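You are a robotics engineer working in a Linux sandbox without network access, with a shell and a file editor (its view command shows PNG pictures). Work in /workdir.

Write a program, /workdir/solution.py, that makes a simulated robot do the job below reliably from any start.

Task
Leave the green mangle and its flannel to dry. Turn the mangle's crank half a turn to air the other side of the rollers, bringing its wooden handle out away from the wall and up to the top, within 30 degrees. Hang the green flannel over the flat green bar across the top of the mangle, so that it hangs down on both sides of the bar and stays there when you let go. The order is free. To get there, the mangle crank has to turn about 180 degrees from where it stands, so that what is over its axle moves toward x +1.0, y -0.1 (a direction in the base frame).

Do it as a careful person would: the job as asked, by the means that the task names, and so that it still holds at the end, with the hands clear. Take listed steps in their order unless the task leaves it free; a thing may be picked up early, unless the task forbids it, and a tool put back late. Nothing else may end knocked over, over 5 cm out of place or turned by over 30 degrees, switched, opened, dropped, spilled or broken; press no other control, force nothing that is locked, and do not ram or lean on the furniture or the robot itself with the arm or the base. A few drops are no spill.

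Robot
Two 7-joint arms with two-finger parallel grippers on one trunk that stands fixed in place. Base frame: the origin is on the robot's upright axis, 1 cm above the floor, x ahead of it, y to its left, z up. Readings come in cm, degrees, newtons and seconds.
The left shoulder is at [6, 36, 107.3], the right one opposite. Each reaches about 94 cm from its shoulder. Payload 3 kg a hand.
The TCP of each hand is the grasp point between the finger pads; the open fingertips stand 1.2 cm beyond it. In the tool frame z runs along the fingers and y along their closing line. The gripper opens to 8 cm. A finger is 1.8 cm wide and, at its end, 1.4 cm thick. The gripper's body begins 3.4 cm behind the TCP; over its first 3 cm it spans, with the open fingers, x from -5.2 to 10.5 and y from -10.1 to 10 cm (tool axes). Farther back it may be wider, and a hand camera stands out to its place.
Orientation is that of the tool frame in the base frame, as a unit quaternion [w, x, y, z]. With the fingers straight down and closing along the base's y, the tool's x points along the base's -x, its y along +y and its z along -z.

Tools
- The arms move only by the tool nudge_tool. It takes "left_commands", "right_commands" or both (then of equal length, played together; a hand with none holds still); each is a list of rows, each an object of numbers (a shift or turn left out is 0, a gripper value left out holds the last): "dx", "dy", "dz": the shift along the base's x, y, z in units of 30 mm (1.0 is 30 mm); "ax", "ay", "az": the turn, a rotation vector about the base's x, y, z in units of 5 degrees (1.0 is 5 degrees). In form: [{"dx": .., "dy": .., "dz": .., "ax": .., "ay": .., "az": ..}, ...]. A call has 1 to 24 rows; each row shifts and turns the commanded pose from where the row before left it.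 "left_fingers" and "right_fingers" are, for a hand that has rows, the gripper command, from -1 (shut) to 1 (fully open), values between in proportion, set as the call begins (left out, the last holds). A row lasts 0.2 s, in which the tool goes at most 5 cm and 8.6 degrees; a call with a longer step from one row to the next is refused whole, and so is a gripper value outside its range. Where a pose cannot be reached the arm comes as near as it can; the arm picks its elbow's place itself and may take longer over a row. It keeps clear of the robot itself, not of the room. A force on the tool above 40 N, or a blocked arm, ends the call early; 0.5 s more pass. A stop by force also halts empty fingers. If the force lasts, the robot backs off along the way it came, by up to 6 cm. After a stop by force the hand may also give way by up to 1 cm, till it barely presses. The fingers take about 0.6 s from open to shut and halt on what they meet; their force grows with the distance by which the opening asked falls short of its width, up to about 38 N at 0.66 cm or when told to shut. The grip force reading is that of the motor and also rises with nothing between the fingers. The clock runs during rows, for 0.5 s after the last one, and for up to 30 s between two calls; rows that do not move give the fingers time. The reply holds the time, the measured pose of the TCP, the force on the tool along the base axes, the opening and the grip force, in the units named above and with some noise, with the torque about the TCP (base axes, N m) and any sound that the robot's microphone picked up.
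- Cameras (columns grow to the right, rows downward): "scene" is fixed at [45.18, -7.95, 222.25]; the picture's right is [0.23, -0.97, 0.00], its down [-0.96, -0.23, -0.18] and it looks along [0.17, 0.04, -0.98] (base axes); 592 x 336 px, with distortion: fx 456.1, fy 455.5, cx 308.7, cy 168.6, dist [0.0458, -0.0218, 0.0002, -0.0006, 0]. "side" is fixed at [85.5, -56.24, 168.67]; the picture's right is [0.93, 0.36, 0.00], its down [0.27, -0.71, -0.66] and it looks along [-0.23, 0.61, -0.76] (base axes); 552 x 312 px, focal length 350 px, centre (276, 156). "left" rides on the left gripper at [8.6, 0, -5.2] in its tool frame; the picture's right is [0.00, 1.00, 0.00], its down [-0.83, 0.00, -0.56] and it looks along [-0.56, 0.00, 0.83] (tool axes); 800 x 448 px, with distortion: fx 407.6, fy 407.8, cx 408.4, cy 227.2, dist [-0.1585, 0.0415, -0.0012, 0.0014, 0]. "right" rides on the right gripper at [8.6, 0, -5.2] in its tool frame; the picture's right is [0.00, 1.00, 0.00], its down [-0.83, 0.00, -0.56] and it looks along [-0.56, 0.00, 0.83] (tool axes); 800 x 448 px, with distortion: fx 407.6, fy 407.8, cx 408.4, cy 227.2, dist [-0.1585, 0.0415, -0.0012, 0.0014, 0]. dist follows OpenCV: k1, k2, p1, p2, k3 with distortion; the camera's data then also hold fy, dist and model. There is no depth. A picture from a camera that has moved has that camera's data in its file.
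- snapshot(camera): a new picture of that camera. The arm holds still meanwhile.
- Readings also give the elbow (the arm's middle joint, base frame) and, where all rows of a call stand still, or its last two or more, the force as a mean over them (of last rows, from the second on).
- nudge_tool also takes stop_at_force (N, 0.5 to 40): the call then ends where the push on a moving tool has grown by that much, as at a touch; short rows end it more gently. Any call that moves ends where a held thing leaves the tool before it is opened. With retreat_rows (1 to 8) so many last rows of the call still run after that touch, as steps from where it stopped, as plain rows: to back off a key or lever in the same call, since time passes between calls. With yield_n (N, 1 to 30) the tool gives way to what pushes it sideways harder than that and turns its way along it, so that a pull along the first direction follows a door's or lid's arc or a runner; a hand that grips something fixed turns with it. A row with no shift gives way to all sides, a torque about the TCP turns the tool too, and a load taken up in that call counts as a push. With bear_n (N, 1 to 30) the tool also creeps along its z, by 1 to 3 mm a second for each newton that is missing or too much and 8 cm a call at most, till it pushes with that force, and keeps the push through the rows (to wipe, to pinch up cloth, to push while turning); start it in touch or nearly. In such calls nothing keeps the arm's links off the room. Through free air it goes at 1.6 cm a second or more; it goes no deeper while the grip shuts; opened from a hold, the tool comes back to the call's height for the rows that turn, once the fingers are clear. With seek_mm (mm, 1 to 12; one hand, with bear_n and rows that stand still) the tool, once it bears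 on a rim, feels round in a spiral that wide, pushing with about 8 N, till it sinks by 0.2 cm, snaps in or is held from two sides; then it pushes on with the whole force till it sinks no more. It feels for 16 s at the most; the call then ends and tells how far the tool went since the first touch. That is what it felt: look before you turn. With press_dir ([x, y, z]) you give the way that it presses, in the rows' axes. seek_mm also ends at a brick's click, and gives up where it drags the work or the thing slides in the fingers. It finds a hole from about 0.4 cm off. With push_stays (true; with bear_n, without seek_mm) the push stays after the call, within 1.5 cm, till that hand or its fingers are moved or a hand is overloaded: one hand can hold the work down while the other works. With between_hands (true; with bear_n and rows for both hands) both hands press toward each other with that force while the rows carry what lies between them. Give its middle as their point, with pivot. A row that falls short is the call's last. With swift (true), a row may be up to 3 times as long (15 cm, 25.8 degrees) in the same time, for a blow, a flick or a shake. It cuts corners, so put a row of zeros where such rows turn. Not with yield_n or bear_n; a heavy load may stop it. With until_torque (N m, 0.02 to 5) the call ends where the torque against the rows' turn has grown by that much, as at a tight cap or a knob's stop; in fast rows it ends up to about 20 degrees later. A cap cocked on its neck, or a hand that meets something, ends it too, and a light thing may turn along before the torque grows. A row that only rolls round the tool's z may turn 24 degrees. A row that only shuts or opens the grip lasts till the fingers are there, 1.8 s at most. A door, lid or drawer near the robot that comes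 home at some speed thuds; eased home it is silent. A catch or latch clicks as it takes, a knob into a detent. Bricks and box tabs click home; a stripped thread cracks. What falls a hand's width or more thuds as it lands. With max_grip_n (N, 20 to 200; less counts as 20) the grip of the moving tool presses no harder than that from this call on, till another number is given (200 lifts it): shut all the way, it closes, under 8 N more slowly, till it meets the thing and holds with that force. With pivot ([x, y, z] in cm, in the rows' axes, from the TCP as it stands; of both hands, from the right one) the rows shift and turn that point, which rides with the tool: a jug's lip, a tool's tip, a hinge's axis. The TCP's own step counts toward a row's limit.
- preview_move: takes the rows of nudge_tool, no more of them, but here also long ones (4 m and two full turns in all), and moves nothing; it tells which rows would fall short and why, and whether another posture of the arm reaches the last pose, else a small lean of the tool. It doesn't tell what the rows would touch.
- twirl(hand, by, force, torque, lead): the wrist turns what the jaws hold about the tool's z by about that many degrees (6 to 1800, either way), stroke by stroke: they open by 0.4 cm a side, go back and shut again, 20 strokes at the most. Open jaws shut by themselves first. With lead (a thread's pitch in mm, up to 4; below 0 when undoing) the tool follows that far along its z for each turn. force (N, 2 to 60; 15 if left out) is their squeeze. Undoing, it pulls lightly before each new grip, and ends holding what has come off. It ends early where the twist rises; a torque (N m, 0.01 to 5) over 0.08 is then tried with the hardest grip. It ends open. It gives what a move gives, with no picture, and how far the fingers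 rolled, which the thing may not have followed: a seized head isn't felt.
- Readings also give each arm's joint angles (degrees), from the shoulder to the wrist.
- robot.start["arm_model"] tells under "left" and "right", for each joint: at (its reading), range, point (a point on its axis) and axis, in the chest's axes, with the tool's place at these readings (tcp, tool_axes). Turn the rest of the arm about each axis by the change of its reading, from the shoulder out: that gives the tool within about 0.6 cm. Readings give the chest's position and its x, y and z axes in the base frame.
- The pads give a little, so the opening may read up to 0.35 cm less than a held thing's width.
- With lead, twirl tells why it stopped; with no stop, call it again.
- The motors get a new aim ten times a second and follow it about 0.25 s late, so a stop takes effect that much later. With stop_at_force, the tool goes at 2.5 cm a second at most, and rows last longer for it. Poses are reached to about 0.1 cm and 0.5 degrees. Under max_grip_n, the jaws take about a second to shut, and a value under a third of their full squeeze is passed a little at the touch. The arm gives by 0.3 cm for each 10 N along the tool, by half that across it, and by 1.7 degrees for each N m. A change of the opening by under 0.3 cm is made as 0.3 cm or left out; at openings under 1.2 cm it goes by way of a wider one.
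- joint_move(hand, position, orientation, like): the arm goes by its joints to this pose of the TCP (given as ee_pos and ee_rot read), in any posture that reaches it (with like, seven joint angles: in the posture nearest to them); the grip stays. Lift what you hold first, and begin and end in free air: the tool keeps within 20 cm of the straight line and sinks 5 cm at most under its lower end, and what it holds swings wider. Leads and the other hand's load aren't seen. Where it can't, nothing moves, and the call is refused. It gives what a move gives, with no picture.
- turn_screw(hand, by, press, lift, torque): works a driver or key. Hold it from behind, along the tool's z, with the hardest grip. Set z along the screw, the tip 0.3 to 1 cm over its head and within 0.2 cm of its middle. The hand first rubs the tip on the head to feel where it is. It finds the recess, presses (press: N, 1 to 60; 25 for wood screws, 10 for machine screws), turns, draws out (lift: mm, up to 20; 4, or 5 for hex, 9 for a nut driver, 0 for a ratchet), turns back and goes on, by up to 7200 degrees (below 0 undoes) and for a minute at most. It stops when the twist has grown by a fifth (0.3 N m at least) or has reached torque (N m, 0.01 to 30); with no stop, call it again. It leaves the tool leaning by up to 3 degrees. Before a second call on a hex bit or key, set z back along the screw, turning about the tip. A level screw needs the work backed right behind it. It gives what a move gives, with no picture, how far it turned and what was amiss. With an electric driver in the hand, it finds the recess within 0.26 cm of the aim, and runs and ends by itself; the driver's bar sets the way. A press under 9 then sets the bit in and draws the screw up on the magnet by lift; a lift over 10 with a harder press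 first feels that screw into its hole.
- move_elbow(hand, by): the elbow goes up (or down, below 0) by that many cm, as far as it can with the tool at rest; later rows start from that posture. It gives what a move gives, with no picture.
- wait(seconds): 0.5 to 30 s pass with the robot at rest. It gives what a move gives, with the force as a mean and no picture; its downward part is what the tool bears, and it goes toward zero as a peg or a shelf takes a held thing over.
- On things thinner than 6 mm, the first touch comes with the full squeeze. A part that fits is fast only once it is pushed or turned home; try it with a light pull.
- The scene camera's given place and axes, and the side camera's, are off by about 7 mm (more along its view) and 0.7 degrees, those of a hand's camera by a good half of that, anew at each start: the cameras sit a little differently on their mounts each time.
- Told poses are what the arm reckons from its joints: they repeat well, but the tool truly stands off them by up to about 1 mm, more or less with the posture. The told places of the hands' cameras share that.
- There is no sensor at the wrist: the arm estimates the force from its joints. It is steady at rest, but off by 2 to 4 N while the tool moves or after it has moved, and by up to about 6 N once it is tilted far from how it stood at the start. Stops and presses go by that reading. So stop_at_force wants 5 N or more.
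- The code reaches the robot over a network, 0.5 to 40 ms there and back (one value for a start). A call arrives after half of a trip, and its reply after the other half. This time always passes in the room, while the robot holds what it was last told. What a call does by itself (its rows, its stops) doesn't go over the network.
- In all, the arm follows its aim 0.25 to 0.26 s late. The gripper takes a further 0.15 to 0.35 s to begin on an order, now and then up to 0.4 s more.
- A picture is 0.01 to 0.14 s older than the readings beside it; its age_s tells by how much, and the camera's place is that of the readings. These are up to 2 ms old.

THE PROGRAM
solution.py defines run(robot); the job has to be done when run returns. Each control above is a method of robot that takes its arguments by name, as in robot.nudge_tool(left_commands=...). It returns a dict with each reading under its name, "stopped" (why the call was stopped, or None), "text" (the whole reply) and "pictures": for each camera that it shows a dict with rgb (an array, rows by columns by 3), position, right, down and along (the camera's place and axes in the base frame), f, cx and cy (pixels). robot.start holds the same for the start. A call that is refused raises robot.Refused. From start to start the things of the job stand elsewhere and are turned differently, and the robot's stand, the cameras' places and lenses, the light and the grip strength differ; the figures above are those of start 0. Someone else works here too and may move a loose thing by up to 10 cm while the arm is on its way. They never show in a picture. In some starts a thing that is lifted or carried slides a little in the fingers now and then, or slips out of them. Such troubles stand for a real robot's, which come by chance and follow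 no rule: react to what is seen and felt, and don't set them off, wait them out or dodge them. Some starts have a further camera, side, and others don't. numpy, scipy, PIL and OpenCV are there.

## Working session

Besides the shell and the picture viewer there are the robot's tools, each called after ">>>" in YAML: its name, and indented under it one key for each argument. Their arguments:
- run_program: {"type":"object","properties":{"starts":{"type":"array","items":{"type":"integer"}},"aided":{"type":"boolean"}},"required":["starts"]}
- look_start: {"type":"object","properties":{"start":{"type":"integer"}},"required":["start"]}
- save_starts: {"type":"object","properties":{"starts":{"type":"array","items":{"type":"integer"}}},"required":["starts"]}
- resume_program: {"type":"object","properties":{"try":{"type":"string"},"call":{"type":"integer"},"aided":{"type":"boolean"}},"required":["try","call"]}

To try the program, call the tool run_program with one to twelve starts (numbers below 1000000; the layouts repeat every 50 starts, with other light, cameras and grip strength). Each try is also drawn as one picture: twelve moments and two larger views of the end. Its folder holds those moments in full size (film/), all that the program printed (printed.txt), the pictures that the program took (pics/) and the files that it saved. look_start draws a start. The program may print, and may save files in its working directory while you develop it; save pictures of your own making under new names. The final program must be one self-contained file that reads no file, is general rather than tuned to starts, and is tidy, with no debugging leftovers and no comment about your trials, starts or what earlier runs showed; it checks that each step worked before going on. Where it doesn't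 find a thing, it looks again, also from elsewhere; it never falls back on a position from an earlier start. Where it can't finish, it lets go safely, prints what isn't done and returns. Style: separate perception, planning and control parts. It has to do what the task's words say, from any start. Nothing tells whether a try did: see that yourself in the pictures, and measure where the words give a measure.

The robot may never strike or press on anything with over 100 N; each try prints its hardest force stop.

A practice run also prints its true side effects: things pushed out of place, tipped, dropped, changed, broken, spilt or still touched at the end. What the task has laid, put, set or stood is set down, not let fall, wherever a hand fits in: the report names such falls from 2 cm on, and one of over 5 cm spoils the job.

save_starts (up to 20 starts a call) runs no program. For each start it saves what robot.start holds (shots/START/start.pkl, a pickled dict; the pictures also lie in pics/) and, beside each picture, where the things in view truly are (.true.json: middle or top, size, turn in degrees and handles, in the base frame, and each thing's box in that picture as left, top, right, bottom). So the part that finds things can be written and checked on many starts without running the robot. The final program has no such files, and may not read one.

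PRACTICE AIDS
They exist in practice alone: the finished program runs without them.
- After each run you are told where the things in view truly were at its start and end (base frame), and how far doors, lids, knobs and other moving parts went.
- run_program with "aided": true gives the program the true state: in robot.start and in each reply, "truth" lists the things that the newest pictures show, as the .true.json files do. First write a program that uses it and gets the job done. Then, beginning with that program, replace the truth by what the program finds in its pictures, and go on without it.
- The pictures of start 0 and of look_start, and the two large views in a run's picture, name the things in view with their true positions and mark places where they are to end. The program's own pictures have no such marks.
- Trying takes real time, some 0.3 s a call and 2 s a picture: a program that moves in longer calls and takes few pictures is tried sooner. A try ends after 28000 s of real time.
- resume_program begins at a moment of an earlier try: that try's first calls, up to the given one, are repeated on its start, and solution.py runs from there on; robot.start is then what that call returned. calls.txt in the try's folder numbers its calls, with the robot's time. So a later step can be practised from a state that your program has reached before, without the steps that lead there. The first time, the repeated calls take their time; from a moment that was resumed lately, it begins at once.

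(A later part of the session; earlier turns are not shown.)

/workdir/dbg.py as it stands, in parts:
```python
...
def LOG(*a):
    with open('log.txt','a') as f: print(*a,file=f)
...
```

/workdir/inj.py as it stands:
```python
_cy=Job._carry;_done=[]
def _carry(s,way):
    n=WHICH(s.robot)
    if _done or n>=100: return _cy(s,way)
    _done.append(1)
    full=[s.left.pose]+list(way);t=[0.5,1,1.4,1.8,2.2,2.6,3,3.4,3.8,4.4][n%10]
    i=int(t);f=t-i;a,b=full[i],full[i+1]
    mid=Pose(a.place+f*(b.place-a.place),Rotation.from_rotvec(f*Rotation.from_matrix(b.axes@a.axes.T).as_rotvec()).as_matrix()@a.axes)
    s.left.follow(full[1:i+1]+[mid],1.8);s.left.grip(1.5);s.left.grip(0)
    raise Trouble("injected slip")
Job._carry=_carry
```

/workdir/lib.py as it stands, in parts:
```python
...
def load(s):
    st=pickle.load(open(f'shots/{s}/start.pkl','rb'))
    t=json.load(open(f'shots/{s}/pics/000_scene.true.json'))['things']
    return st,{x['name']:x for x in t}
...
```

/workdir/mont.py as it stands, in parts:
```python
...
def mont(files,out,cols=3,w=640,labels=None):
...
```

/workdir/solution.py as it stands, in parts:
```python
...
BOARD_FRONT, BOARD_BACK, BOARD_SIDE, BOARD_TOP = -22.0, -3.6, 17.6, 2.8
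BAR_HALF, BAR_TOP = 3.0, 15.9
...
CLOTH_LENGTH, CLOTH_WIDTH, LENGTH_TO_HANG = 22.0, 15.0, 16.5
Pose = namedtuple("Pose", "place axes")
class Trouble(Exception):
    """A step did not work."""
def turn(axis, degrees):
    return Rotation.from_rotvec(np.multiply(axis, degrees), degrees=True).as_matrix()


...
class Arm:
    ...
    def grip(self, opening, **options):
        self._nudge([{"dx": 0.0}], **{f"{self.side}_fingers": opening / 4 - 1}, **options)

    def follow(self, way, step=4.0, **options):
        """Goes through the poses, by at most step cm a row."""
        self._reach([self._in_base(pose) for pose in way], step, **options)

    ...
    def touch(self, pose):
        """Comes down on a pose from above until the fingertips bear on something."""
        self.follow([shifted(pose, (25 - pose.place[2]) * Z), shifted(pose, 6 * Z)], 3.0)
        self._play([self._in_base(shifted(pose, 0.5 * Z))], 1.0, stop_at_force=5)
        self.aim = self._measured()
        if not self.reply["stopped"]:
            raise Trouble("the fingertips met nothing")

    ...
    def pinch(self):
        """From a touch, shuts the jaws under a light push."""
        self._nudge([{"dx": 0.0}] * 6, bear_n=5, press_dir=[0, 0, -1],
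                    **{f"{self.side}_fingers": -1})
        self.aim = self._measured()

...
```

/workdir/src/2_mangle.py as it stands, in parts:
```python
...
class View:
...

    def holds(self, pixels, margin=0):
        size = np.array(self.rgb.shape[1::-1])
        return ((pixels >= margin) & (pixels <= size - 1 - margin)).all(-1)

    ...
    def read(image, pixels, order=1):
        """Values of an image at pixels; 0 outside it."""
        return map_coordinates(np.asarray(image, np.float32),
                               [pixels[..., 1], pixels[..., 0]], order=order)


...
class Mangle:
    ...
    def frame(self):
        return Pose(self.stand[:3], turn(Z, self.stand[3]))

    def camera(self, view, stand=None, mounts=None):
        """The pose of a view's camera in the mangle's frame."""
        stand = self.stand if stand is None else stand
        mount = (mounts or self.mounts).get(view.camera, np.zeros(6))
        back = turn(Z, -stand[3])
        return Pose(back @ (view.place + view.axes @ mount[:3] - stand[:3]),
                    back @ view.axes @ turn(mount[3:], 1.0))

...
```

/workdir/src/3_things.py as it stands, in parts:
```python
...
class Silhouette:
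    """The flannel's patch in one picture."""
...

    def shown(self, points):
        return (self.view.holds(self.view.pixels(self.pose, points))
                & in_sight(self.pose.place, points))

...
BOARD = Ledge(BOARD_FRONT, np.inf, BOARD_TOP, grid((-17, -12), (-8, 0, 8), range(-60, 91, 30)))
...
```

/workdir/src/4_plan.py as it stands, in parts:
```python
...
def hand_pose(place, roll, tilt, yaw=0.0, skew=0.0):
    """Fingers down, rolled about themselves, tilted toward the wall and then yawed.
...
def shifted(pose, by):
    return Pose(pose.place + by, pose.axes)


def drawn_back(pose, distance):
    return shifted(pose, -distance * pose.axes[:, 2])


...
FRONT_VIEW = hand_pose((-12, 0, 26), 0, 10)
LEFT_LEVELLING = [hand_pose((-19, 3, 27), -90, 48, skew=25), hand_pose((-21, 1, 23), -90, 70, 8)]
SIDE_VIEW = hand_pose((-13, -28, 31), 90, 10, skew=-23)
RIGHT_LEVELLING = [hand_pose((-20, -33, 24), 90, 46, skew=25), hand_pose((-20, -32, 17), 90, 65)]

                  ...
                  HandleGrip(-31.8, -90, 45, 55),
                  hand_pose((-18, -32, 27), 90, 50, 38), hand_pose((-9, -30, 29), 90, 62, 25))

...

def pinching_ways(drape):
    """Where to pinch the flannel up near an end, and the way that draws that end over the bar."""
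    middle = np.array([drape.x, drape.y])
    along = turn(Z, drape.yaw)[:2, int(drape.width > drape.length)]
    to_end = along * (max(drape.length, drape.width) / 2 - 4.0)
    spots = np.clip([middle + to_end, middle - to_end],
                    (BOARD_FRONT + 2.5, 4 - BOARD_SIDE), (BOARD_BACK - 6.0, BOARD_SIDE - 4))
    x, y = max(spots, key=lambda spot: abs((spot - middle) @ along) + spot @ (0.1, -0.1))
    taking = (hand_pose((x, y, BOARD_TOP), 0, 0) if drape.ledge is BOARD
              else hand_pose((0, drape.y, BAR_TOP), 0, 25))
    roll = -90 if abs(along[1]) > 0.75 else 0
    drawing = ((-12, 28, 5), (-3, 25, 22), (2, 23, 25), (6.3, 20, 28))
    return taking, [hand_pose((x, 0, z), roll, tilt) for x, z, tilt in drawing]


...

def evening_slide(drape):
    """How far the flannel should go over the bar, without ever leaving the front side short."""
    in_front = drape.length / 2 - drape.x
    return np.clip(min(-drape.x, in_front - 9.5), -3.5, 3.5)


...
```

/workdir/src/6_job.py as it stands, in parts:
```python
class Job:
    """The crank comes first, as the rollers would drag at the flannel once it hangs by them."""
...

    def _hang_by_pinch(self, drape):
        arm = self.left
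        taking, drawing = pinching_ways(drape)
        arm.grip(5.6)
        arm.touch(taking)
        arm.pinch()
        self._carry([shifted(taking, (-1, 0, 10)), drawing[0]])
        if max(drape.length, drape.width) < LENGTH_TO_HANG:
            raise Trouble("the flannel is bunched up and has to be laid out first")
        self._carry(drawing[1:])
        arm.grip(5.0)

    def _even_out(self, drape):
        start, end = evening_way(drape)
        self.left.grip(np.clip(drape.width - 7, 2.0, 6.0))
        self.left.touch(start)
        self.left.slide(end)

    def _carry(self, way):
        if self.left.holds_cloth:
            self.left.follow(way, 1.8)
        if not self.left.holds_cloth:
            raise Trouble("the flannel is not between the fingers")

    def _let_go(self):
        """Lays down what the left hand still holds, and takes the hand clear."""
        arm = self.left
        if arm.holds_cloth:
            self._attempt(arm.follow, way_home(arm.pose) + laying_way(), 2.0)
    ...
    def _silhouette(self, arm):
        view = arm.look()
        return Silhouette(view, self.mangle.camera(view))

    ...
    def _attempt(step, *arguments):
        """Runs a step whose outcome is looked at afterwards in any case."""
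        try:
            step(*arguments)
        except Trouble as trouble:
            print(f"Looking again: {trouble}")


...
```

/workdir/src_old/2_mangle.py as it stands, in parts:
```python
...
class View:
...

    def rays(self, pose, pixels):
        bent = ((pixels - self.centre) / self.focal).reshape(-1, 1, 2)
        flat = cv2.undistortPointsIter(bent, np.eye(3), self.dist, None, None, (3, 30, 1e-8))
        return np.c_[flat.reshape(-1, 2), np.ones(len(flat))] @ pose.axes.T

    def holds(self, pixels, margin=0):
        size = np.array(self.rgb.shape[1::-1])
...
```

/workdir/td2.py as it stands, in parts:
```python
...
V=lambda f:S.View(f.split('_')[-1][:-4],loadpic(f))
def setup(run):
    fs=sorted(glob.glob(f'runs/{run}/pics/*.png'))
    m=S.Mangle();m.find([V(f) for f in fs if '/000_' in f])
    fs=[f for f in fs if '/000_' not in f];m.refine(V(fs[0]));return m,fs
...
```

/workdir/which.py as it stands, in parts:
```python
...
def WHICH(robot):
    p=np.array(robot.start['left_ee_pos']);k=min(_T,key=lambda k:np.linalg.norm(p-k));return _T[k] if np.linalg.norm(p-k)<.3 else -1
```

```bash
cd /workdir && cat kin.py | head -70; cat k4.py | head -50; cat mont.py; cat td2.py | head -30
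```

```text
from lib import *
import solution as S
from scipy.spatial.transform import Rotation as Rot
np.set_printoptions(precision=1,suppress=True,linewidth=200)
def rod(a,t):
    K=np.array([[0,-a[2],a[1]],[a[2],0,-a[0]],[-a[1],a[0],0]]);return np.eye(3)+np.sin(t)*K+(1-np.cos(t))*K@K
class K:
    def __init__(s,n,side):
        st,d=load(n);p,R=frame(d);a=st['arm_model'][side];c=np.array(st['chest position'])
        s.at=np.array(a['at']);s.lim=np.array(a['range']);s.P=(np.array(a['point'])+c-p)@R;s.A=np.array(a['axis'])@R
        s.tcp=(np.array(a['tcp'])+c-p)@R;s.T=R.T@np.array(a['tool_axes']).T
    def fk(s,q):
        R=np.eye(3);t=np.zeros(3);P=[];A=[]
        for i in range(7):
            P.append(R@s.P[i]+t);A.append(R@s.A[i])
            Q=rod(s.A[i],np.radians(q[i]-s.at[i]));t=t+R@(s.P[i]-Q@s.P[i]);R=R@Q
        return R@s.tcp+t,R@s.T,np.array(P),np.array(A)
    def ik(s,pose,q,it=60):
        q=np.array(q,float)
        for _ in range(it):
            p,R,P,A=s.fk(q)
            e=np.r_[(pose.place-p)/30,Rot.from_matrix(pose.axes@R.T).as_rotvec()]
            if abs(e).max()<2e-3: return q
            J=np.vstack([np.cross(A,p-P).T/30,A.T])
            d=J.T@np.linalg.solve(J@J.T+1e-3*np.eye(6),e);d*=min(1,.4/abs(d).max())
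            q=np.clip(q+np.degrees(d),s.lim[:,0],s.lim[:,1])
    def spheres(s,q):
        p,R,P,A=s.fk(q);o=[]
        for t in np.linspace(0,1,4): o.append((P[1]+t*(P[2]-P[1]),7))
        for k in(-5,5): o.append((P[3]+k*A[3],6.5))
        u=A[4]*np.sign(A[4]@(P[4]-P[3]))
        for t in (0,10,20,30): o.append((P[4]-t*u,6))
        for k in(-7,7): o.append((P[5]+k*A[5],5.5))
        for t in (12,20,26): o.append((p-t*R[:,2],5.5))
        for k in(-7.5,-3,3,7.5): o.append((p-7.5*R[:,2]+k*R[:,1],3))
        o.append((p+R@[8.6,0,-6],3))
        return np.array([a for a,b in o]),np.array([b for a,b in o])
    def clear(s,q):
        C,r=s.spheres(q);best=(99,'')
        for n,b in BOX.items():
            b=np.array(b).reshape(3,2);d=np.linalg.norm(C-np.clip(C,b[:,0],b[:,1]),axis=1)-r
            best=min(best,(round(float(d.min()),1),n+str(d.argmin())))
        sh=s.P[0];d=np.linalg.norm(C[6:]-np.clip(C[6:],sh-[0,0,33],sh),axis=1)-r[6:]-8.5
        return min(best,(round(float(d.min()),1),'self'+str(d.argmin()+6)))
BOX=dict(board=(-22,-3,-19.5,19.5,.5,3),frame=(-4.4,4.4,-20,20,-10,14),bar=(-3,3,-20,20,14,16),tray=(3,30,-19.5,19.5,-2,3),wall=(30,50,-200,200,-100,200),shelf=(7,30,-80,30,52,90),rack=(-12,30,27,120,-100,120),dryer=(-10,30,-88,-48,-100,-22))
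if __name__=='__main__':
    st,d=load(102);p,R=frame(d);L,Rr=st['pictures']['left'],st['pictures']['right']
    for n,a,b in (('lid',(293,225),(530,205)),('lidtop',(241,228),(503,193)),('washer',(165,213),(313,197))):
        x,e=tri([(np.array(L['position']),ray(L,a)[0]),(np.array(Rr['position']),ray(Rr,b)[0])]);print(n,(x-p)@R,e)
    k=K(102,'left');rng=np.random.default_rng(0)
    for roll,skews in ((90,(0,-30,-60)),(-90,(45,60,75,90))):
      for skew in skews:
        for t0 in (45,60,75,90):
            way=[S.hand_pose(S.handle_place(a0+a,-31),roll,t0-a,0,skew) for a0 in range(0,180,45) for a in (0,15,30,45)]
            way=[S.drawn_back(way[0],8)]+way;best=None
            for _ in range(12):
                q=k.ik(way[0],k.at+rng.normal(0,40,7))
                if q is None: continue
                qs=[q]
                for w in way[1:]:
                    q=k.ik(w,q)
                    if q is None: break
                    qs.append(q)
                else:
                    qs=np.array(qs);c=min(k.clear(x) for x in qs);mg=np.minimum(qs-k.lim[:,0],k.lim[:,1]-qs).min()
                    sc=min(c[0],mg/3)
                    if best is None or sc>best[0]: best=(round(sc,1),c,round(mg),qs[0].round().tolist(),qs[-1].round().tolist())
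            print(roll,skew,t0,best and best[1:])
from k2 import *
import kin
kin.BOX['plate']=(-60,-27,-30,20,-20,-14)
k=K(102,'left')
for roll,skew,t0,q0 in [(90,s,t,[-15,56,36,114,-95,105,-114]) for s in (-20,-30,-45,-60) for t in (45,60,73)]+[(-90,s,t,[10,45,2,104,-52,78,27]) for s in (55,65) for t in (45,60,73)]:
    way=[S.hand_pose(S.handle_place(a0+a,-31),roll,t0-a,0,skew) for a0 in range(0,180,45) for a in (0,15,30,45)]
    way=[S.drawn_back(way[0],9)]+way+[S.drawn_back(way[-1],7)]
    print(roll,skew,t0,best(k,way,4,q0))
import sys,cv2,numpy as np
def mont(files,out,cols=3,w=640,labels=None):
    ims=[]
    for i,f in enumerate(files):
        im=cv2.imread(f) if isinstance(f,str) else f
        im=cv2.resize(im,(w,int(w*0.565)),interpolation=cv2.INTER_AREA if im.shape[1]>w else cv2.INTER_CUBIC)
        lab=labels[i] if labels else (f[-28:] if isinstance(f,str) else str(i))
        cv2.putText(im,lab,(4,14),0,0.45,(0,255,255),1)
        ims.append(im)
    while len(ims)%cols: ims.append(ims[0]*0)
    cv2.imwrite(out,np.vstack([np.hstack(ims[i:i+cols]) for i in range(0,len(ims),cols)]))
if __name__=='__main__':
    mont(sys.argv[4:],sys.argv[1],int(sys.argv[2]),int(sys.argv[3]))
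from lib import *
import solution as S,glob,sys,time,re
from mont import mont
from tdrape import draw
np.set_printoptions(precision=1,suppress=True,linewidth=200)
V=lambda f:S.View(f.split('_')[-1][:-4],loadpic(f))
def setup(run):
    fs=sorted(glob.glob(f'runs/{run}/pics/*.png'))
    m=S.Mangle();m.find([V(f) for f in fs if '/000_' in f])
    fs=[f for f in fs if '/000_' not in f];m.refine(V(fs[0]));return m,fs
if __name__=='__main__':
  ims=[]
  for run,idx in [('020_start0',(-3,-2)),('020_start1',(-3,-2)),('020_start2',(-3,-2)),('020_start3',(-3,-2)),('020_start5',(-3,-2)),('020_start5',(-3,-2,-1)),('018_start0',(-2,-1)),('018_start102',(-2,-1)),('019_start0',(-2,-1)),('019_start102',(-2,-1)),('010_start0',(-3,-2,-1)),('010_start7',(-3,-2,-1)),('010_start0',(5,6)),('010_start112',(5,6))]:
    m,fs=setup(run);sil=[S.Silhouette(v,m.camera(v)) for v in map(V,[fs[i] for i in idx])]
    print(run,[int(s.mask.sum()) for s in sil]);sil=[s for s in sil if s.found]
    if not sil: continue
    t=time.time();Ds=[S.Drape.fit(l,sil) for l in (S.BOARD,S.BAR)]
    for D in Ds: print('   ',D.shape,round(D.misfit,2),round(time.time()-t,1))
    D=min(Ds,key=lambda D:D.misfit)
    if len(idx)==2 and not run.startswith('010'): ims+=[draw(s,D) for s in sil]
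  mont(ims,'v/m.png',4,480)
```

```bash
cd /workdir && cp -r src src_v2 && python - <<'E'
import re
def sub(f,a,b):
    s=open(f).read();assert s.count(a)==1,(f,a,s.count(a));open(f,'w').write(s.replace(a,b))
sub('src/2_mangle.py','''    def holds(self, pixels, margin=0):''','''    def rays(self, pose, pixels):
        bent = ((pixels - self.centre) / self.focal).reshape(-1, 1, 2)
        flat = cv2.undistortPoints(bent, np.eye(3), self.dist).reshape(-1, 2)
        return np.c_[flat, np.ones(len(flat))] @ pose.axes.T

    def holds(self, pixels, margin=0):''')
sub('src/3_things.py','''    def shown(self, points):''','''    def cast_on(self, normal, level):
        """The patch as points of a plane."""
        if not self.found:
            raise Trouble("the flannel is not in view")
        eye, rays = self.pose.place, self.view.rays(self.pose, self.patch)
        return eye + rays * ((level - eye @ normal) / (rays @ normal))[:, None]

    def shown(self, points):''')
s=open('src/4_plan.py').read()
a=s.index('def pinching_ways');b=s.index('def evening_slide')
s=s[:a]+'''def pinching_pose(cloth, depth):
    """A pinch across that end of the flannel on the board which lies farthest from its middle.

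    The end is the outermost depth cm of the cloth's points; the hand keeps off the rollers.
    """
    def pinch_toward(heading):
        outward, across = turn(Z, heading).T[:2]
        spot = cloth[cloth @ outward > np.max(cloth @ outward) - depth].mean(0)
        body = 5.2 * outward[0] + 10.1 * abs(outward[1])
        spot[:2] = np.clip(spot[:2], (BOARD_FRONT + 1.5 + 3 * abs(across[0]), 4 - BOARD_SIDE),
                           (BOARD_BACK - 0.8 - body, BOARD_SIDE - 4))
        off_cloth = KDTree(cloth).query([spot - 2 * across, spot, spot + 2 * across])[0].sum()
        merit = (spot - cloth.mean(0) + X) @ outward - off_cloth
        return merit, hand_pose((*spot[:2], BOARD_TOP), heading, 0)

    return max(map(pinch_toward, range(-90, 91, 15)), key=lambda pinch: pinch[0])[1]


def draping_way(cloth):
    """Lays the pinched flannel across the bar; the cloth's points count from the fingers.

    None if it hangs from them too short to reach down on both sides.
    """
    if np.quantile(np.linalg.norm(cloth, axis=1), 0.99) < LENGTH_TO_HANG - 2:
        return None
    end = min(2.0 + 0.45 * np.linalg.norm(cloth.mean(0)), 7.0)
    return [hand_pose((x, 0, z), 0, tilt)
            for x, z, tilt in ((-3, 25, 22), (end - 4, 23, 25), (end, 20, 28))]


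def laying_way():
    """Lays what hangs from the hand out along the board."""
    return [hand_pose((-15.5, y, z), roll, 0)
            for y, z, roll in ((0, 28, 0), (-5, 26, 90), (-6, 16, 90), (1, 8, 90), (10, 6, 90))]


'''+s[b:]
s=s.replace('''RIGHT_LEVELLING = [''','''LEVEL_VIEW = hand_pose((-18, -32, 27), 90, 50, 38)
RIGHT_LEVELLING = [''').replace('''                  hand_pose((-18, -32, 27), 90, 50, 38), hand_pose((-9''','''                  LEVEL_VIEW, hand_pose((-9''').replace('''LEFT_LEVELLING = [''','''HOLDING_UP = hand_pose((-12, 0, 28), 0, 5)
LEFT_LEVELLING = [''')
open('src/4_plan.py','w').write(s)
s=open('src/6_job.py').read()
a=s.index('    def _hang_by_pinch');b=s.index('    def _even_out')
s=s[:a]+'''    def _hang_by_pinch(self, drape):
        self._pinch_up(drape)
        self._carry([HOLDING_UP])
        self.right.follow([LEVEL_VIEW])
        silhouette = self._silhouette(self.right)
        self.right.follow([self.stance.side_view])
        way = draping_way(silhouette.cast_on(Y, 0.0) - HOLDING_UP.place)
        if not way:
            raise Trouble("the flannel is bunched up and has to be laid out first")
        self._carry(way)
        self.left.grip(5.0)

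    def _pinch_up(self, drape):
        arm = self.left
        if drape.ledge is BOARD:
            cloth = self._silhouette(arm).cast_on(Z, BOARD_TOP + 1)
            pinches = [pinching_pose(cloth, depth) for depth in (5, 8, 14)]
        else:
            pinches = [hand_pose((0, drape.y, BAR_TOP), 0, 25)]
        for pose in pinches:
            arm.grip(5.0)
            arm.touch(pose)
            arm.pinch()
            self._attempt(arm.follow, [shifted(pose, (-1, 0, 10))], 1.8)
            if arm.holds_cloth:
                return

'''+s[b:]
open('src/6_job.py','w').write(s)
open('inj.py','w').write('''_cy=Job._carry;_done=[]
def _carry(s,way):
    n=WHICH(s.robot)
    if _done or n>=100: return _cy(s,way)
    _done.append(1)
    full=[s.left.pose]+list(way);t=[0.3,0.7,1.1,1.6,2.2,2.6,3,3.4,3.8,4.4][n%10]
    i=int(t);f=t-i;a,b=full[i],full[i+1]
    mid=Pose(a.place+f*(b.place-a.place),Rotation.from_rotvec(f*Rotation.from_matrix(b.axes@a.axes.T).as_rotvec()).as_matrix()@a.axes)
    s.left.follow(full[1:i+1]+[mid],1.8);s.left.grip(2.5);s.left.follow([drawn_back(mid,5)],1.8);s.left.grip(0)
    raise Trouble("injected slip")
Job._carry=_carry
''')
open('dbg.py','a').write('''
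_dw=draping_way
def draping_way(c):
    w=_dw(c);LOG('  H reach',np.quantile(np.linalg.norm(c,axis=1),.99).round(1),'centroid',c.mean(0).round(1),np.linalg.norm(c.mean(0)).round(1),w and w[-1].place);return w
_pp=pinching_pose
def pinching_pose(c,d):
    p=_pp(c,d);LOG('  P',d,p.place,round(np.degrees(np.arctan2(-p.axes[1,0],-p.axes[0,0]))),'mid',c.mean(0).round(1));return p
''')
E
sh build.sh; cat dbg.py which.py inj.py >> solution.py; python -c "import solution"
```

```text
(no output)
```

>>> run_program:
  starts: [1,3,5,7,8,202]
  aided: true

```text
start 1: the program ran to its end; ended at 189 s after 93 calls; force stops 0; side effects: none; picture: runs/024_start1/film.png
truly, at the start (base frame, cm): mangle crank middle [74.7, 10.7, 87.5], turned to 0.0 degrees (shut 0.0, open 360.0); green flannel middle [59.0, 13.4, 91.1], its own corners [[49.7, 6.1, 87.3], [69.0, 5.1, 91.5], [70.0, 20.1, 91.5], [49.5, 21.0, 88.8]], 100% lying open; mangle top roller middle [74.7, 13.0, 94.8], turned to 0.0 degrees (shut 0.0, open 360.0); cotton pads pack middle [84.8, 58.4, 123.1], turned -91.0 degrees; cotton pads crate middle [76.4, 63.0, 121.7], turned -91.0 degrees
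truly, at the end (base frame, cm): mangle crank middle [74.7, 10.7, 89.3], turned to 178.4 degrees (shut 0.0, open 360.0); green flannel middle [74.6, 12.7, 102.4], its own corners [[78.9, 11.7, 99.4], [69.8, 19.7, 98.6], [70.4, 7.5, 96.7], [80.9, 6.9, 98.8]], 46% lying open; mangle top roller middle [74.7, 13.0, 94.8], turned to 178.4 degrees (shut 0.0, open 360.0)
truly, parts that move: mangle crank turns from 0 (shut) to 360 (open) degrees: 0 at the start, 0 to 178.4 on the way, 178.4 at the end; mangle top roller turns from 0 (shut) to 360 (open) degrees: 0 at the start, 0 to 178.4 on the way, 178.4 at the end; spin dryer lid turns from 0 (shut) to 100 (open) degrees: -0 at the start, -0 to -0 on the way, -0 at the end; spin dryer switch turns from 0 (shut) to 20 (open) degrees: -0 at the start, -0 to -0 on the way, -0 at the end; mini lotion bottle flip top turns from 0 (shut) to 150 (open) degrees: -0 at the start, -0 to -0 on the way, -0 at the end; mini lotion bottle flip top turns from 0 (shut) to 150 (open) degrees: -0 at the start, -0 to -0 on the way, -0 at the end; mini lotion bottle flip top turns from 0 (shut) to 150 (open) degrees: -0 at the start, -0 to -0 on the way, -0 at the end; mini lotion bottle flip top turns from 0 (shut) to 150 (open) degrees: -0 at the start, -0 to -0 on the way, -0 at the end
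The crank's handle is at the top.
Looking again: injected slip
Looking again: the flannel is bunched up and has to be laid out first
The flannel is hung over the bar.

start 3: the program ran to its end; ended at 115 s after 66 calls; force stops 0; side effects: none; picture: runs/024_start3/film.png
truly, at the start (base frame, cm): mangle crank middle [72.6, 9.6, 88.5], turned to 0.0 degrees (shut 0.0, open 360.0); green flannel middle [56.9, 12.0, 92.1], its own corners [[47.7, 4.5, 88.3], [67.0, 3.8, 92.5], [67.7, 18.8, 92.5], [47.3, 19.4, 89.8]], 100% lying open; cotton pads pack middle [65.0, 57.3, 124.1], turned -89.0 degrees; cotton pads pack middle [70.6, 57.4, 124.1], turned -90.0 degrees; mangle top roller middle [72.6, 11.9, 95.8], turned to 0.0 degrees (shut 0.0, open 360.0); cotton pads pack middle [76.1, 57.3, 124.1], turned -91.0 degrees
truly, at the end (base frame, cm): mangle crank middle [72.6, 9.6, 90.3], turned to 178.5 degrees (shut 0.0, open 360.0); green flannel middle [82.2, 10.9, 90.1], its own corners [[81.6, 21.5, 88.9], [78.8, 2.9, 88.9], [88.4, 12.4, 91.9], [81.1, 9.3, 88.9]], 51% lying open; mangle top roller middle [72.6, 11.9, 95.8], turned to 178.5 degrees (shut 0.0, open 360.0); cotton pads pack middle [65.0, 57.3, 124.1], turned -89.0 degrees
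truly, parts that move: mangle crank turns from 0 (shut) to 360 (open) degrees: 0 at the start, 0 to 178.5 on the way, 178.5 at the end; mangle top roller turns from 0 (shut) to 360 (open) degrees: 0 at the start, 0 to 178.5 on the way, 178.5 at the end; spin dryer lid turns from 0 (shut) to 100 (open) degrees: -0 at the start, -0 to -0 on the way, -0 at the end; spin dryer switch turns from 0 (shut) to 20 (open) degrees: -0 at the start, -0 to -0 on the way, -0 at the end
The crank's handle is at the top.
Looking again: injected slip
The flannel is not hung over the bar: it is to be seen neither on the board nor on the bar.

start 5: the program ran to its end; ended at 146 s after 78 calls; force stops 0; side effects: none; picture: runs/024_start5/film.png
truly, at the start (base frame, cm): mangle crank middle [78.7, 11.9, 89.0], turned to 0.0 degrees (shut 0.0, open 360.0); green flannel middle [62.9, 13.1, 92.5], its own corners [[54.3, 5.0, 88.8], [73.6, 5.8, 92.9], [73.2, 20.8, 92.9], [52.7, 19.8, 90.2]], 100% lying open
truly, at the end (base frame, cm): mangle crank middle [78.7, 11.9, 90.7], turned to 179.3 degrees (shut 0.0, open 360.0); green flannel middle [89.1, 14.3, 89.9], its own corners [[97.7, 17.2, 89.3], [89.8, 3.0, 89.3], [94.5, 16.9, 90.0], [85.1, 24.7, 89.3]], 63% lying open; mangle top roller middle [78.6, 14.2, 96.2], turned to 179.3 degrees (shut 0.0, open 360.0); cotton pads pack middle [67.5, 58.9, 124.5], turned -84.0 degrees
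truly, parts that move: mangle crank turns from 0 (shut) to 360 (open) degrees: 0 at the start, 0 to 179.3 on the way, 179.3 at the end; mangle top roller turns from 0 (shut) to 360 (open) degrees: 0 at the start, 0 to 179.3 on the way, 179.3 at the end; spin dryer lid turns from 0 (shut) to 100 (open) degrees: -0 at the start, -0 to -0 on the way, -0 at the end; spin dryer switch turns from 0 (shut) to 20 (open) degrees: -0 at the start, -0 to -0 on the way, -0 at the end; mini lotion bottle flip top turns from 0 (shut) to 150 (open) degrees: -0 at the start, -0 to -0 on the way, -0 at the end; mini lotion bottle flip top turns from 0 (shut) to 150 (open) degrees: -0 at the start, -0 to -0 on the way, -0 at the end; mini lotion bottle flip top turns from 0 (shut) to 150 (open) degrees: -0 at the start, -0 to -0 on the way, -0 at the end; mini lotion bottle flip top turns from 0 (shut) to 150 (open) degrees: -0 at the start, -0 to -0 on the way, -0 at the end
The crank's handle is at the top.
Looking again: injected slip
The flannel is not hung over the bar: it is to be seen neither on the board nor on the bar.

start 7: the program ran to its end; ended at 234 s after 122 calls; force stops 0; side effects: none; picture: runs/024_start7/film.png
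truly, at the start (base frame, cm): mangle crank middle [72.1, 5.3, 87.4], turned to 0.0 degrees (shut 0.0, open 360.0); green flannel middle [56.6, 8.5, 90.9], its own corners [[47.0, 1.7, 87.2], [66.2, -0.2, 91.4], [67.8, 14.8, 91.4], [47.4, 16.5, 88.7]], 100% lying open; mangle top roller middle [72.2, 7.5, 94.7], turned to 0.0 degrees (shut 0.0, open 360.0)
truly, at the end (base frame, cm): mangle crank middle [72.1, 5.3, 89.2], turned to 178.7 degrees (shut 0.0, open 360.0); green flannel middle [81.4, 5.8, 88.9], its own corners [[86.7, 1.8, 87.8], [82.6, -0.9, 87.8], [82.0, -1.0, 89.0], [78.2, 3.5, 87.8]], 41% lying open; mangle top roller middle [72.2, 7.5, 94.7], turned to 178.7 degrees (shut 0.0, open 360.0); cotton pads pack middle [67.3, 53.3, 123.0], turned -92.0 degrees
truly, parts that move: mangle crank turns from 0 (shut) to 360 (open) degrees: 0 at the start, 0 to 178.7 on the way, 178.7 at the end; mangle top roller turns from 0 (shut) to 360 (open) degrees: 0 at the start, 0 to 178.7 on the way, 178.7 at the end; spin dryer lid turns from 0 (shut) to 100 (open) degrees: -0 at the start, -0 to -0 on the way, -0 at the end; spin dryer switch turns from 0 (shut) to 20 (open) degrees: -0 at the start, -0 to -0 on the way, -0 at the end; mini lotion bottle flip top turns from 0 (shut) to 150 (open) degrees: -0 at the start, -0 to -0 on the way, -0 at the end; mini lotion bottle flip top turns from 0 (shut) to 150 (open) degrees: -0 at the start, -0 to -0 on the way, -0 at the end; mini lotion bottle flip top turns from 0 (shut) to 150 (open) degrees: -0 at the start, -0 to -0 on the way, -0 at the end; mini lotion bottle flip top turns from 0 (shut) to 150 (open) degrees: -0 at the start, -0 to -0 on the way, -0 at the end
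The crank's handle is at the top.
Looking again: injected slip
Looking again: the flannel is bunched up and has to be laid out first
Looking again: the flannel is bunched up and has to be laid out first
Looking again: the flannel is not in view
The flannel is not hung over the bar: it is to be seen neither on the board nor on the bar.

start 8: the program ran to its end; ended at 385 s after 181 calls; force stops 0; side effects: none; picture: runs/024_start8/film.png
truly, at the start (base frame, cm): mangle crank middle [77.4, 8.6, 88.7], turned to 0.0 degrees (shut 0.0, open 360.0); green flannel middle [61.8, 11.3, 92.2], its own corners [[52.5, 4.1, 88.5], [71.7, 3.0, 92.7], [72.7, 18.0, 92.7], [52.3, 18.9, 90.0]], 100% lying open; mangle top roller middle [77.5, 10.9, 96.0], turned to 0.0 degrees (shut 0.0, open 360.0); cotton pads pack middle [70.7, 56.4, 124.3], turned -90.0 degrees; cotton pads pack middle [76.3, 56.4, 124.3], turned -91.0 degrees; blue duster middle [95.0, -46.7, 145.9], its own corners [[102.5, -38.6, 145.9], [87.8, -38.7, 146.2], [87.6, -54.4, 145.9], [102.4, -54.3, 145.9]], 100% lying open; cotton pads pack middle [81.9, 56.3, 124.3], turned -92.0 degrees
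truly, at the end (base frame, cm): mangle crank middle [77.4, 8.6, 90.5], turned to 178.8 degrees (shut 0.0, open 360.0); green flannel middle [77.0, 9.7, 103.5], its own corners [[82.4, -1.2, 104.1], [71.0, 8.0, 96.1], [74.7, 16.4, 100.9], [81.8, 12.2, 98.4]], 57% lying open; mangle top roller middle [77.5, 10.9, 96.0], turned to 178.8 degrees (shut 0.0, open 360.0); cotton pads pack middle [70.7, 56.4, 124.3], turned -90.0 degrees
truly, parts that move: mangle crank turns from 0 (shut) to 360 (open) degrees: 0 at the start, 0 to 178.8 on the way, 178.8 at the end; mangle top roller turns from 0 (shut) to 360 (open) degrees: 0 at the start, 0 to 178.8 on the way, 178.8 at the end; spin dryer lid turns from 0 (shut) to 100 (open) degrees: -0 at the start, -0 to -0 on the way, -0 at the end; spin dryer switch turns from 0 (shut) to 20 (open) degrees: -0 at the start, -0 to -0 on the way, -0 at the end; mini lotion bottle flip top turns from 0 (shut) to 150 (open) degrees: -0 at the start, -0 to -0 on the way, -0 at the end; mini lotion bottle flip top turns from 0 (shut) to 150 (open) degrees: -0 at the start, -0 to -0 on the way, -0 at the end; mini lotion bottle flip top turns from 0 (shut) to 150 (open) degrees: -0 at the start, -0 to -0 on the way, -0 at the end; mini lotion bottle flip top turns from 0 (shut) to 150 (open) degrees: -0 at the start, -0 to -0 on the way, -0 at the end
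The crank's handle is at the top.
Looking again: injected slip
Looking again: the flannel is bunched up and has to be laid out first
Looking again: the flannel is bunched up and has to be laid out first
Looking again: the flannel is bunched up and has to be laid out first
Looking again: the flannel is bunched up and has to be laid out first
Looking again: the flannel is bunched up and has to be laid out first
Looking again: the flannel is bunched up and has to be laid out first
The flannel is hung over the bar.

start 202: the program ran to its end; ended at 92 s after 52 calls; force stops 0; side effects: none; picture: runs/024_start202/film.png
truly, at the start (base frame, cm): mangle crank middle [35.5, 63.7, 88.1], turned to 0.0 degrees (shut 0.0, open 360.0); green flannel middle [23.9, 52.9, 91.6], its own corners [[23.9, 41.1, 87.9], [36.5, 55.8, 92.1], [25.2, 65.7, 92.1], [12.0, 50.1, 89.4]], 100% lying open; mangle top roller middle [33.7, 65.1, 95.4], turned to 0.0 degrees (shut 0.0, open 360.0)
truly, at the end (base frame, cm): mangle crank middle [35.5, 63.7, 89.9], turned to 180.1 degrees (shut 0.0, open 360.0); green flannel middle [33.2, 65.1, 103.1], its own corners [[33.6, 58.0, 97.4], [34.5, 68.5, 99.7], [32.8, 73.5, 99.2], [26.8, 64.1, 97.6]], 50% lying open; mangle top roller middle [33.7, 65.1, 95.4], turned to 180.1 degrees (shut 0.0, open 360.0)
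truly, parts that move: mangle crank turns from 0 (shut) to 360 (open) degrees: 0 at the start, -0.7 to 180.1 on the way, 180.1 at the end; mangle top roller turns from 0 (shut) to 360 (open) degrees: 0 at the start, -0.7 to 180.1 on the way, 180.1 at the end; spin dryer lid turns from 0 (shut) to 100 (open) degrees: -0 at the start, -0 to -0 on the way, -0 at the end; spin dryer switch turns from 0 (shut) to 20 (open) degrees: -0 at the start, -0 to -0 on the way, -0 at the end; mini lotion bottle flip top turns from 0 (shut) to 150 (open) degrees: -0 at the start, -0 to -0 on the way, -0 at the end; mini lotion bottle flip top turns from 0 (shut) to 150 (open) degrees: -0 at the start, -0 to -0 on the way, -0 at the end; mini lotion bottle flip top turns from 0 (shut) to 150 (open) degrees: -0 at the start, -0 to -0 on the way, -0 at the end
The crank's handle is at the top.
The flannel is hung over the bar.
```

```bash
cd /workdir && cat > lg.sh <<'E'
r=$1;shift
for s in "$@"; do echo == $s; grep -E '^  (D |T flannel|H |P 5)' runs/${r}_start$s/log.txt | sed -E 's/(D .*\] [0-9.]+) \[\[.*/\1/; s/, /,/g' | cut -c1-150 | awk '!s[$0]++' | tail -n +${SKIP:-4}; done
E
sh lg.sh 024 1 3 5 7 8; SKIP=2 sh lg.sh 024 202; ls runs/024_start{3,5}/pics/*.png | tail -30 | xargs -n1 basename | tr '\n' ' '
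```

```text
== 1
  T flannel [-15.7   2.6   3.3] [[-19.8,15.3,3.1],[-16.0,0.8,3.1],[-14.2,-10.5,3.1],[-6.2,9.4,3.3]] top 4.7
  D board 2 [-15.4   2.5  82.3  21.2  12.8  65.5  70. ] 0.075
  P 5 [-15.75  -6.89   2.8 ] -90 mid [-15.8   4.    3.8]
  T flannel [-15.5  -0.8  20.2] [[-12.2,-1.7,9.3],[-15.6,-3.9,19.0],[-8.8,0.2,26.9],[-20.5,0.9,12.8]] top 28.7
  H reach 10.7 centroid [-3.6  0.  -6.3] 7.3 None
  T flannel [-14.7   1.7   4.3] [[-20.6,-5.7,3.1],[-13.0,2.0,3.1],[-18.7,12.4,3.1],[-12.9,-7.1,6.5]] top 6.7
  D board 2 [-14.7   1.9  82.7  18.6   8.3  70.   70. ] 0.093
  P 5 [-16.    -5.35   2.8 ] -75 mid [-14.9   2.8   3.8]
  T flannel [-13.7  -0.6  21.7] [[-8.3,-3.2,19.6],[-17.3,1.0,11.1],[-10.1,-4.0,16.9],[-8.4,2.0,28.6]] top 30.7
  H reach 16.6 centroid [-2.3 -0.  -9.8] 10.0 [ 6.52  0.   20.  ]
  T flannel [-0.1 -0.3 14. ] [[4.2,-1.2,11.0],[-5.0,6.6,10.2],[-4.2,-5.6,8.3],[6.3,-6.0,10.4]] top 17.9
  D bar 2 [-1.9 -0.8 -8.4 19.7 12.4 89.6 60.7] 0.052
  D bar 4 [-0.6 -0.6 -3.6 19.9 12.  85.1 64.8] 0.07
== 3
  T flannel [-13.   -0.4   3.8] [[-18.1,-5.7,5.3],[-7.4,-7.9,3.1],[-5.1,6.9,3.1],[-19.7,-1.4,3.1]] top 6.9
  D board 2 [-11.9   0.4  82.2  15.8  12.3  70.   70. ] 0.006
  P 5 [-14.5   -4.46   2.8 ] -90 mid [-12.2   1.1   3.8]
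  T flannel [-13.9  -0.3  21.5] [[-9.6,-0.1,26.7],[-9.1,-2.1,15.7],[-14.9,1.8,10.4],[-12.6,-4.6,22.5]] top 30.0
  H reach 15.9 centroid [-2.5  0.  -9.2] 9.5 [ 6.29  0.   20.  ]
  T flannel [ 9.6 -1.1  0.7] [[9.1,9.5,-0.5],[6.1,-9.0,-0.5],[15.8,0.4,2.5],[8.5,-2.7,-0.5]] top 3.7
== 5
  T flannel [-8.1 -0.4  4.5] [[-12.9,-8.2,3.1],[-7.8,-5.5,3.1],[-6.0,6.1,3.1],[-14.6,4.4,3.1]] top 6.3
  D board 2 [ -8.1  -0.4 100.6  14.5  11.5  70.   70. ] 0.031
  P 5 [-14.5    4.61   2.8 ] 90 mid [-8.2 -0.4  3.8]
  T flannel [-13.6  -1.1  22.4] [[-18.9,0.9,19.8],[-8.0,-4.8,15.3],[-16.4,0.4,17.3],[-20.3,1.9,21.6]] top 28.2
  H reach 14.5 centroid [-0.7 -0.  -7.7] 7.8 [ 5.49  0.   20.  ]
  T flannel [10.5 -0.7  0.1] [[19.3,1.5,-0.5],[10.3,-12.1,-0.5],[16.1,1.4,0.2],[7.3,9.9,-0.5]] top 2.2
== 7
  T flannel [-7.   0.2  3.7] [[-3.0,-6.9,5.8],[-2.0,-7.2,2.9],[-2.6,6.6,1.9],[-4.0,7.9,4.3]] top 5.9
  D board 2 [-7.7  0.7 89.9 15.8 10.2 70.  70. ] 0.009
  P 5 [-14.5   -4.63   2.8 ] -90 mid [-7.8  0.6  3.8]
  T flannel [-11.5  -0.   24.1] [[-6.5,-2.6,21.7],[-8.6,-1.4,18.7],[-6.0,2.5,21.7],[-8.7,3.6,22.0]] top 28.4
  H reach 8.8 centroid [ 1.7 -0.  -4.5] 4.8 None
  T flannel [-15.6   9.5   3.8] [[-9.2,14.5,3.3],[-8.2,8.6,3.1],[-20.5,15.4,3.1],[-22.0,14.1,3.4]] top 6.1
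  D board 2 [-16.1   9.7  -0.1  14.6  10.5  81.8  70. ] 0.006
  P 5 [-11.54   9.23   2.8 ] 0 mid [-16.    9.6   3.8]
  T flannel [-15.1   1.3  24.1] [[-9.6,4.5,22.4],[-10.0,2.4,21.0],[-19.3,5.4,19.0],[-20.3,3.6,20.5]] top 28.6
  H reach 10.5 centroid [-6.2 -0.  -6.6] 9.0 None
  T flannel [-16.5   5.2   4.1] [[-22.8,11.6,3.1],[-19.4,5.3,3.3],[-19.4,-2.5,3.2],[-18.9,-1.5,4.8]] top 6.1
  D board 2 [-16.7   5.8 -72.5  15.4   9.8  74.8  70. ] 0.037
  P 5 [-12.73   2.56   2.8 ] -15 mid [-16.8   6.    3.8]
  T flannel [-12.7  -0.1  21.5] [[-19.6,-3.5,18.7],[-13.0,-0.1,11.0],[-2.0,-0.6,18.8],[-16.4,-1.2,23.8]] top 28.6
  H reach 16.2 centroid [ 2.1  0.  -8.3] 8.5 [ 5.84  0.   20.  ]
  T flannel [ 9.3 -1.2  0.6] [[14.8,-4.9,-0.5],[10.8,-7.8,-0.5],[10.2,-8.0,0.7],[6.2,-3.7,-0.5]] top 3.9
  D board 2 [ 12.3  -3.8 -52.7  15.2   9.6  70.   70. ] 0.323
== 8
  T flannel [-7.7  0.8  3.5] [[-12.8,-7.4,3.2],[-3.2,-6.9,3.1],[-1.7,7.7,2.8],[-12.7,7.6,3.1]] top 5.3
  D board 2 [-7.8  0.9 88.8 15.4 11.  70.  70. ] 0.016
  P 5 [-14.5   -4.54   2.8 ] -90 mid [-8.   1.2  3.8]
  T flannel [-12.2  -0.2  23.9] [[-17.4,-2.9,20.3],[-8.0,-3.5,19.9],[-7.3,1.8,20.0],[-15.3,3.6,22.2]] top 27.7
  H reach 10.2 centroid [-0.1  0.  -5.6] 5.6 None
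  T flannel [-14.9   5.5   4.2] [[-9.5,3.8,3.4],[-11.3,-1.7,3.5],[-18.6,1.4,3.1],[-18.5,2.1,5.4]] top 7.5
  D board 2 [-14.4   5.4  86.9  14.    9.2  70.   70. ] 0.042
  P 5 [-14.81   1.12   2.8 ] -90 mid [-14.6   5.9   3.8]
  T flannel [-16.   -0.2  25. ] [[-14.4,4.5,22.8],[-10.3,2.5,24.4],[-11.1,-1.1,24.6],[-11.9,-3.0,25.0]] top 29.0
  H reach 10.7 centroid [-4.6  0.  -4.9] 6.7 None
  T flannel [-15.2   5.2   4.6] [[-21.6,4.7,3.1],[-19.2,12.2,3.8],[-15.1,11.1,3.0],[-10.1,8.5,4.2]] top 7.0
  D board 2 [-15.3   6.3  85.9  13.9   9.2  70.   70. ] 0.101
  P 5 [-15.5   10.05   2.8 ] 75 mid [-15.6   5.3   3.8]
  T flannel [-15.8  -1.   26.6] [[-17.8,4.6,24.7],[-9.7,1.4,25.1],[-11.7,-0.1,26.5],[-10.8,-2.2,27.3]] top 30.1
  H reach 5.5 centroid [-0.2  0.  -1.8] 1.8 None
  T flannel [-15.6   5.8   4.4] [[-21.6,5.1,3.1],[-20.7,12.3,3.2],[-16.1,10.8,3.1],[-15.7,8.0,3.1]] top 6.6
  D board 2 [-16.1   6.5  99.9  14.7   8.5  70.   70. ] 0.027
  P 5 [-16.58  11.21   2.8 ] 75 mid [-16.2   6.3   3.8]
  T flannel [-15.3   0.2  23.8] [[-16.4,4.6,26.7],[-10.6,0.6,25.6],[-13.1,0.0,26.0],[-9.3,-0.7,22.3]] top 28.3
  H reach 11.1 centroid [-2.8  0.  -6.4] 7.0 None
  T flannel [-14.8   4.8   4.2] [[-18.6,3.9,4.5],[-21.5,9.7,3.9],[-19.7,8.7,3.1],[-13.7,8.9,3.0]] top 7.4
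  D board 2 [-15.    6.1 -60.9  13.5   9.1  69.9  70. ] 0.037
  P 5 [-14.5    0.85   2.8 ] -90 mid [-15.    5.5   3.8]
  T flannel [-15.1  -0.   23.9] [[-16.2,-1.8,29.1],[-16.2,-4.9,20.1],[-15.6,-3.4,19.4],[-17.1,-1.1,19.7]] top 29.6
  H reach 11.5 centroid [-3.6 -0.  -6. ] 7.0 None
  T flannel [-16.6   4.    4.3] [[-12.0,4.9,4.5],[-8.9,0.5,3.1],[-18.9,-1.6,3.1],[-25.0,2.0,4.5]] top 6.8
  D board 2 [-16.4   3.9 124.7  13.3  11.3  46.2  70. ] 0.068
  P 5 [-15.17  -1.43   2.8 ] -90 mid [-16.3   4.3   3.8]
  T flannel [-16.5   0.3  25.5] [[-16.7,4.9,27.5],[-13.1,3.0,23.0],[-10.9,-1.0,24.9],[-12.7,-5.8,23.8]] top 29.4
  H reach 10.3 centroid [-4.4  0.  -5.1] 6.8 None
  T flannel [-15.5   3.6   4.3] [[-20.3,1.1,3.8],[-21.9,9.8,3.2],[-12.3,9.6,3.1],[-6.9,3.4,5.3]] top 7.0
  D board 2 [-15.8   4.5 -63.9  13.9  11.5  99.3  70. ] 0.076
  P 5 [-9.96  1.98  2.8 ] 0 mid [-16.    3.8   3.8]
  T flannel [-15.1  -0.   20.2] [[-14.1,5.6,24.9],[-18.6,-3.3,8.9],[-11.8,5.0,12.5],[-9.0,-0.2,27.9]] top 30.7
  H reach 21.2 centroid [ -3.6  -0.  -10.5] 11.1 [ 7.  0. 20.]
  T flannel [-0.5 -1.2 13.9] [[5.1,-12.0,14.5],[-6.5,-3.0,6.5],[-2.9,5.5,11.3],[4.3,1.4,8.8]] top 18.0
  D bar 2 [ -0.1  -1.3 -13.2  22.1  13.7  81.3  58.3] 0.02
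  D bar 4 [ 0.1 -0.7 -1.8 19.1 13.7 69.  93.5] 0.063
== 202
  D board 2 [-16.3   0.2  -2.1  22.3  15.2  71.9  70. ] 0.0
  P 5 [-9.6   0.56  2.8 ] 0 mid [-15.3   1.    3.8]
  T flannel [-14.5  -0.7  21.3] [[-18.4,-7.5,13.4],[-7.2,-1.1,21.0],[-7.4,0.0,21.4],[-18.8,2.6,13.5]] top 28.3
  H reach 16.8 centroid [-1.7  0.  -5.6] 5.9 [ 4.66  0.   20.  ]
  T flannel [-0.3  0.4 14.1] [[-5.6,-4.3,8.4],[3.2,1.5,10.7],[6.0,5.9,10.2],[-5.1,4.8,8.6]] top 18.0
  D bar 2 [-0.9  1.   1.5 20.5 11.9 80.  53.2] 0.064
  D bar 4 [-0.6  0.9  1.7 21.3 11.7 79.9 56.2] 0.083
044_left.png 045_right.png 056_left.png 057_right.png 058_left.png 068_right.png 074_left.png 075_right.png 078_left.png 082_right.png 000_left.png 000_right.png 000_scene.png 000_side.png 002_left.png 007_right.png 033_right.png 037_right.png 038_left.png 039_right.png 043_left.png 044_right.png 055_left.png 056_right.png 057_left.png 082_right.png 088_left.png 089_right.png 092_left.png 095_right.png 
```

```bash
cd /workdir && cat > hv.py <<'E'
from td2 import *
ims=[];labs=[]
for run in sys.argv[1:]:
    m,fs=setup(run)
    for f in fs:
        if 'right' not in f: continue
        import json
        p=(np.array(json.load(open(f[:-4]+'.json'))['position'])-m.frame.place)@m.frame.axes
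        if np.linalg.norm(p-(-15.8,-41.2,30.3))<2:
            v=V(f);s=S.Silhouette(v,m.camera(v));im=cv2.imread(f)
            for x,y in s.patch.astype(int)[::3]: cv2.circle(im,(x,y),1,(0,0,255),-1)
            ims.append(im);labs.append(run+f[-14:])
mont(ims[:12],'v/m.png',3,520,labs[:12])
E
python hv.py 024_start1 024_start3 024_start5 024_start7 024_start202
```

```text
(no output)
```

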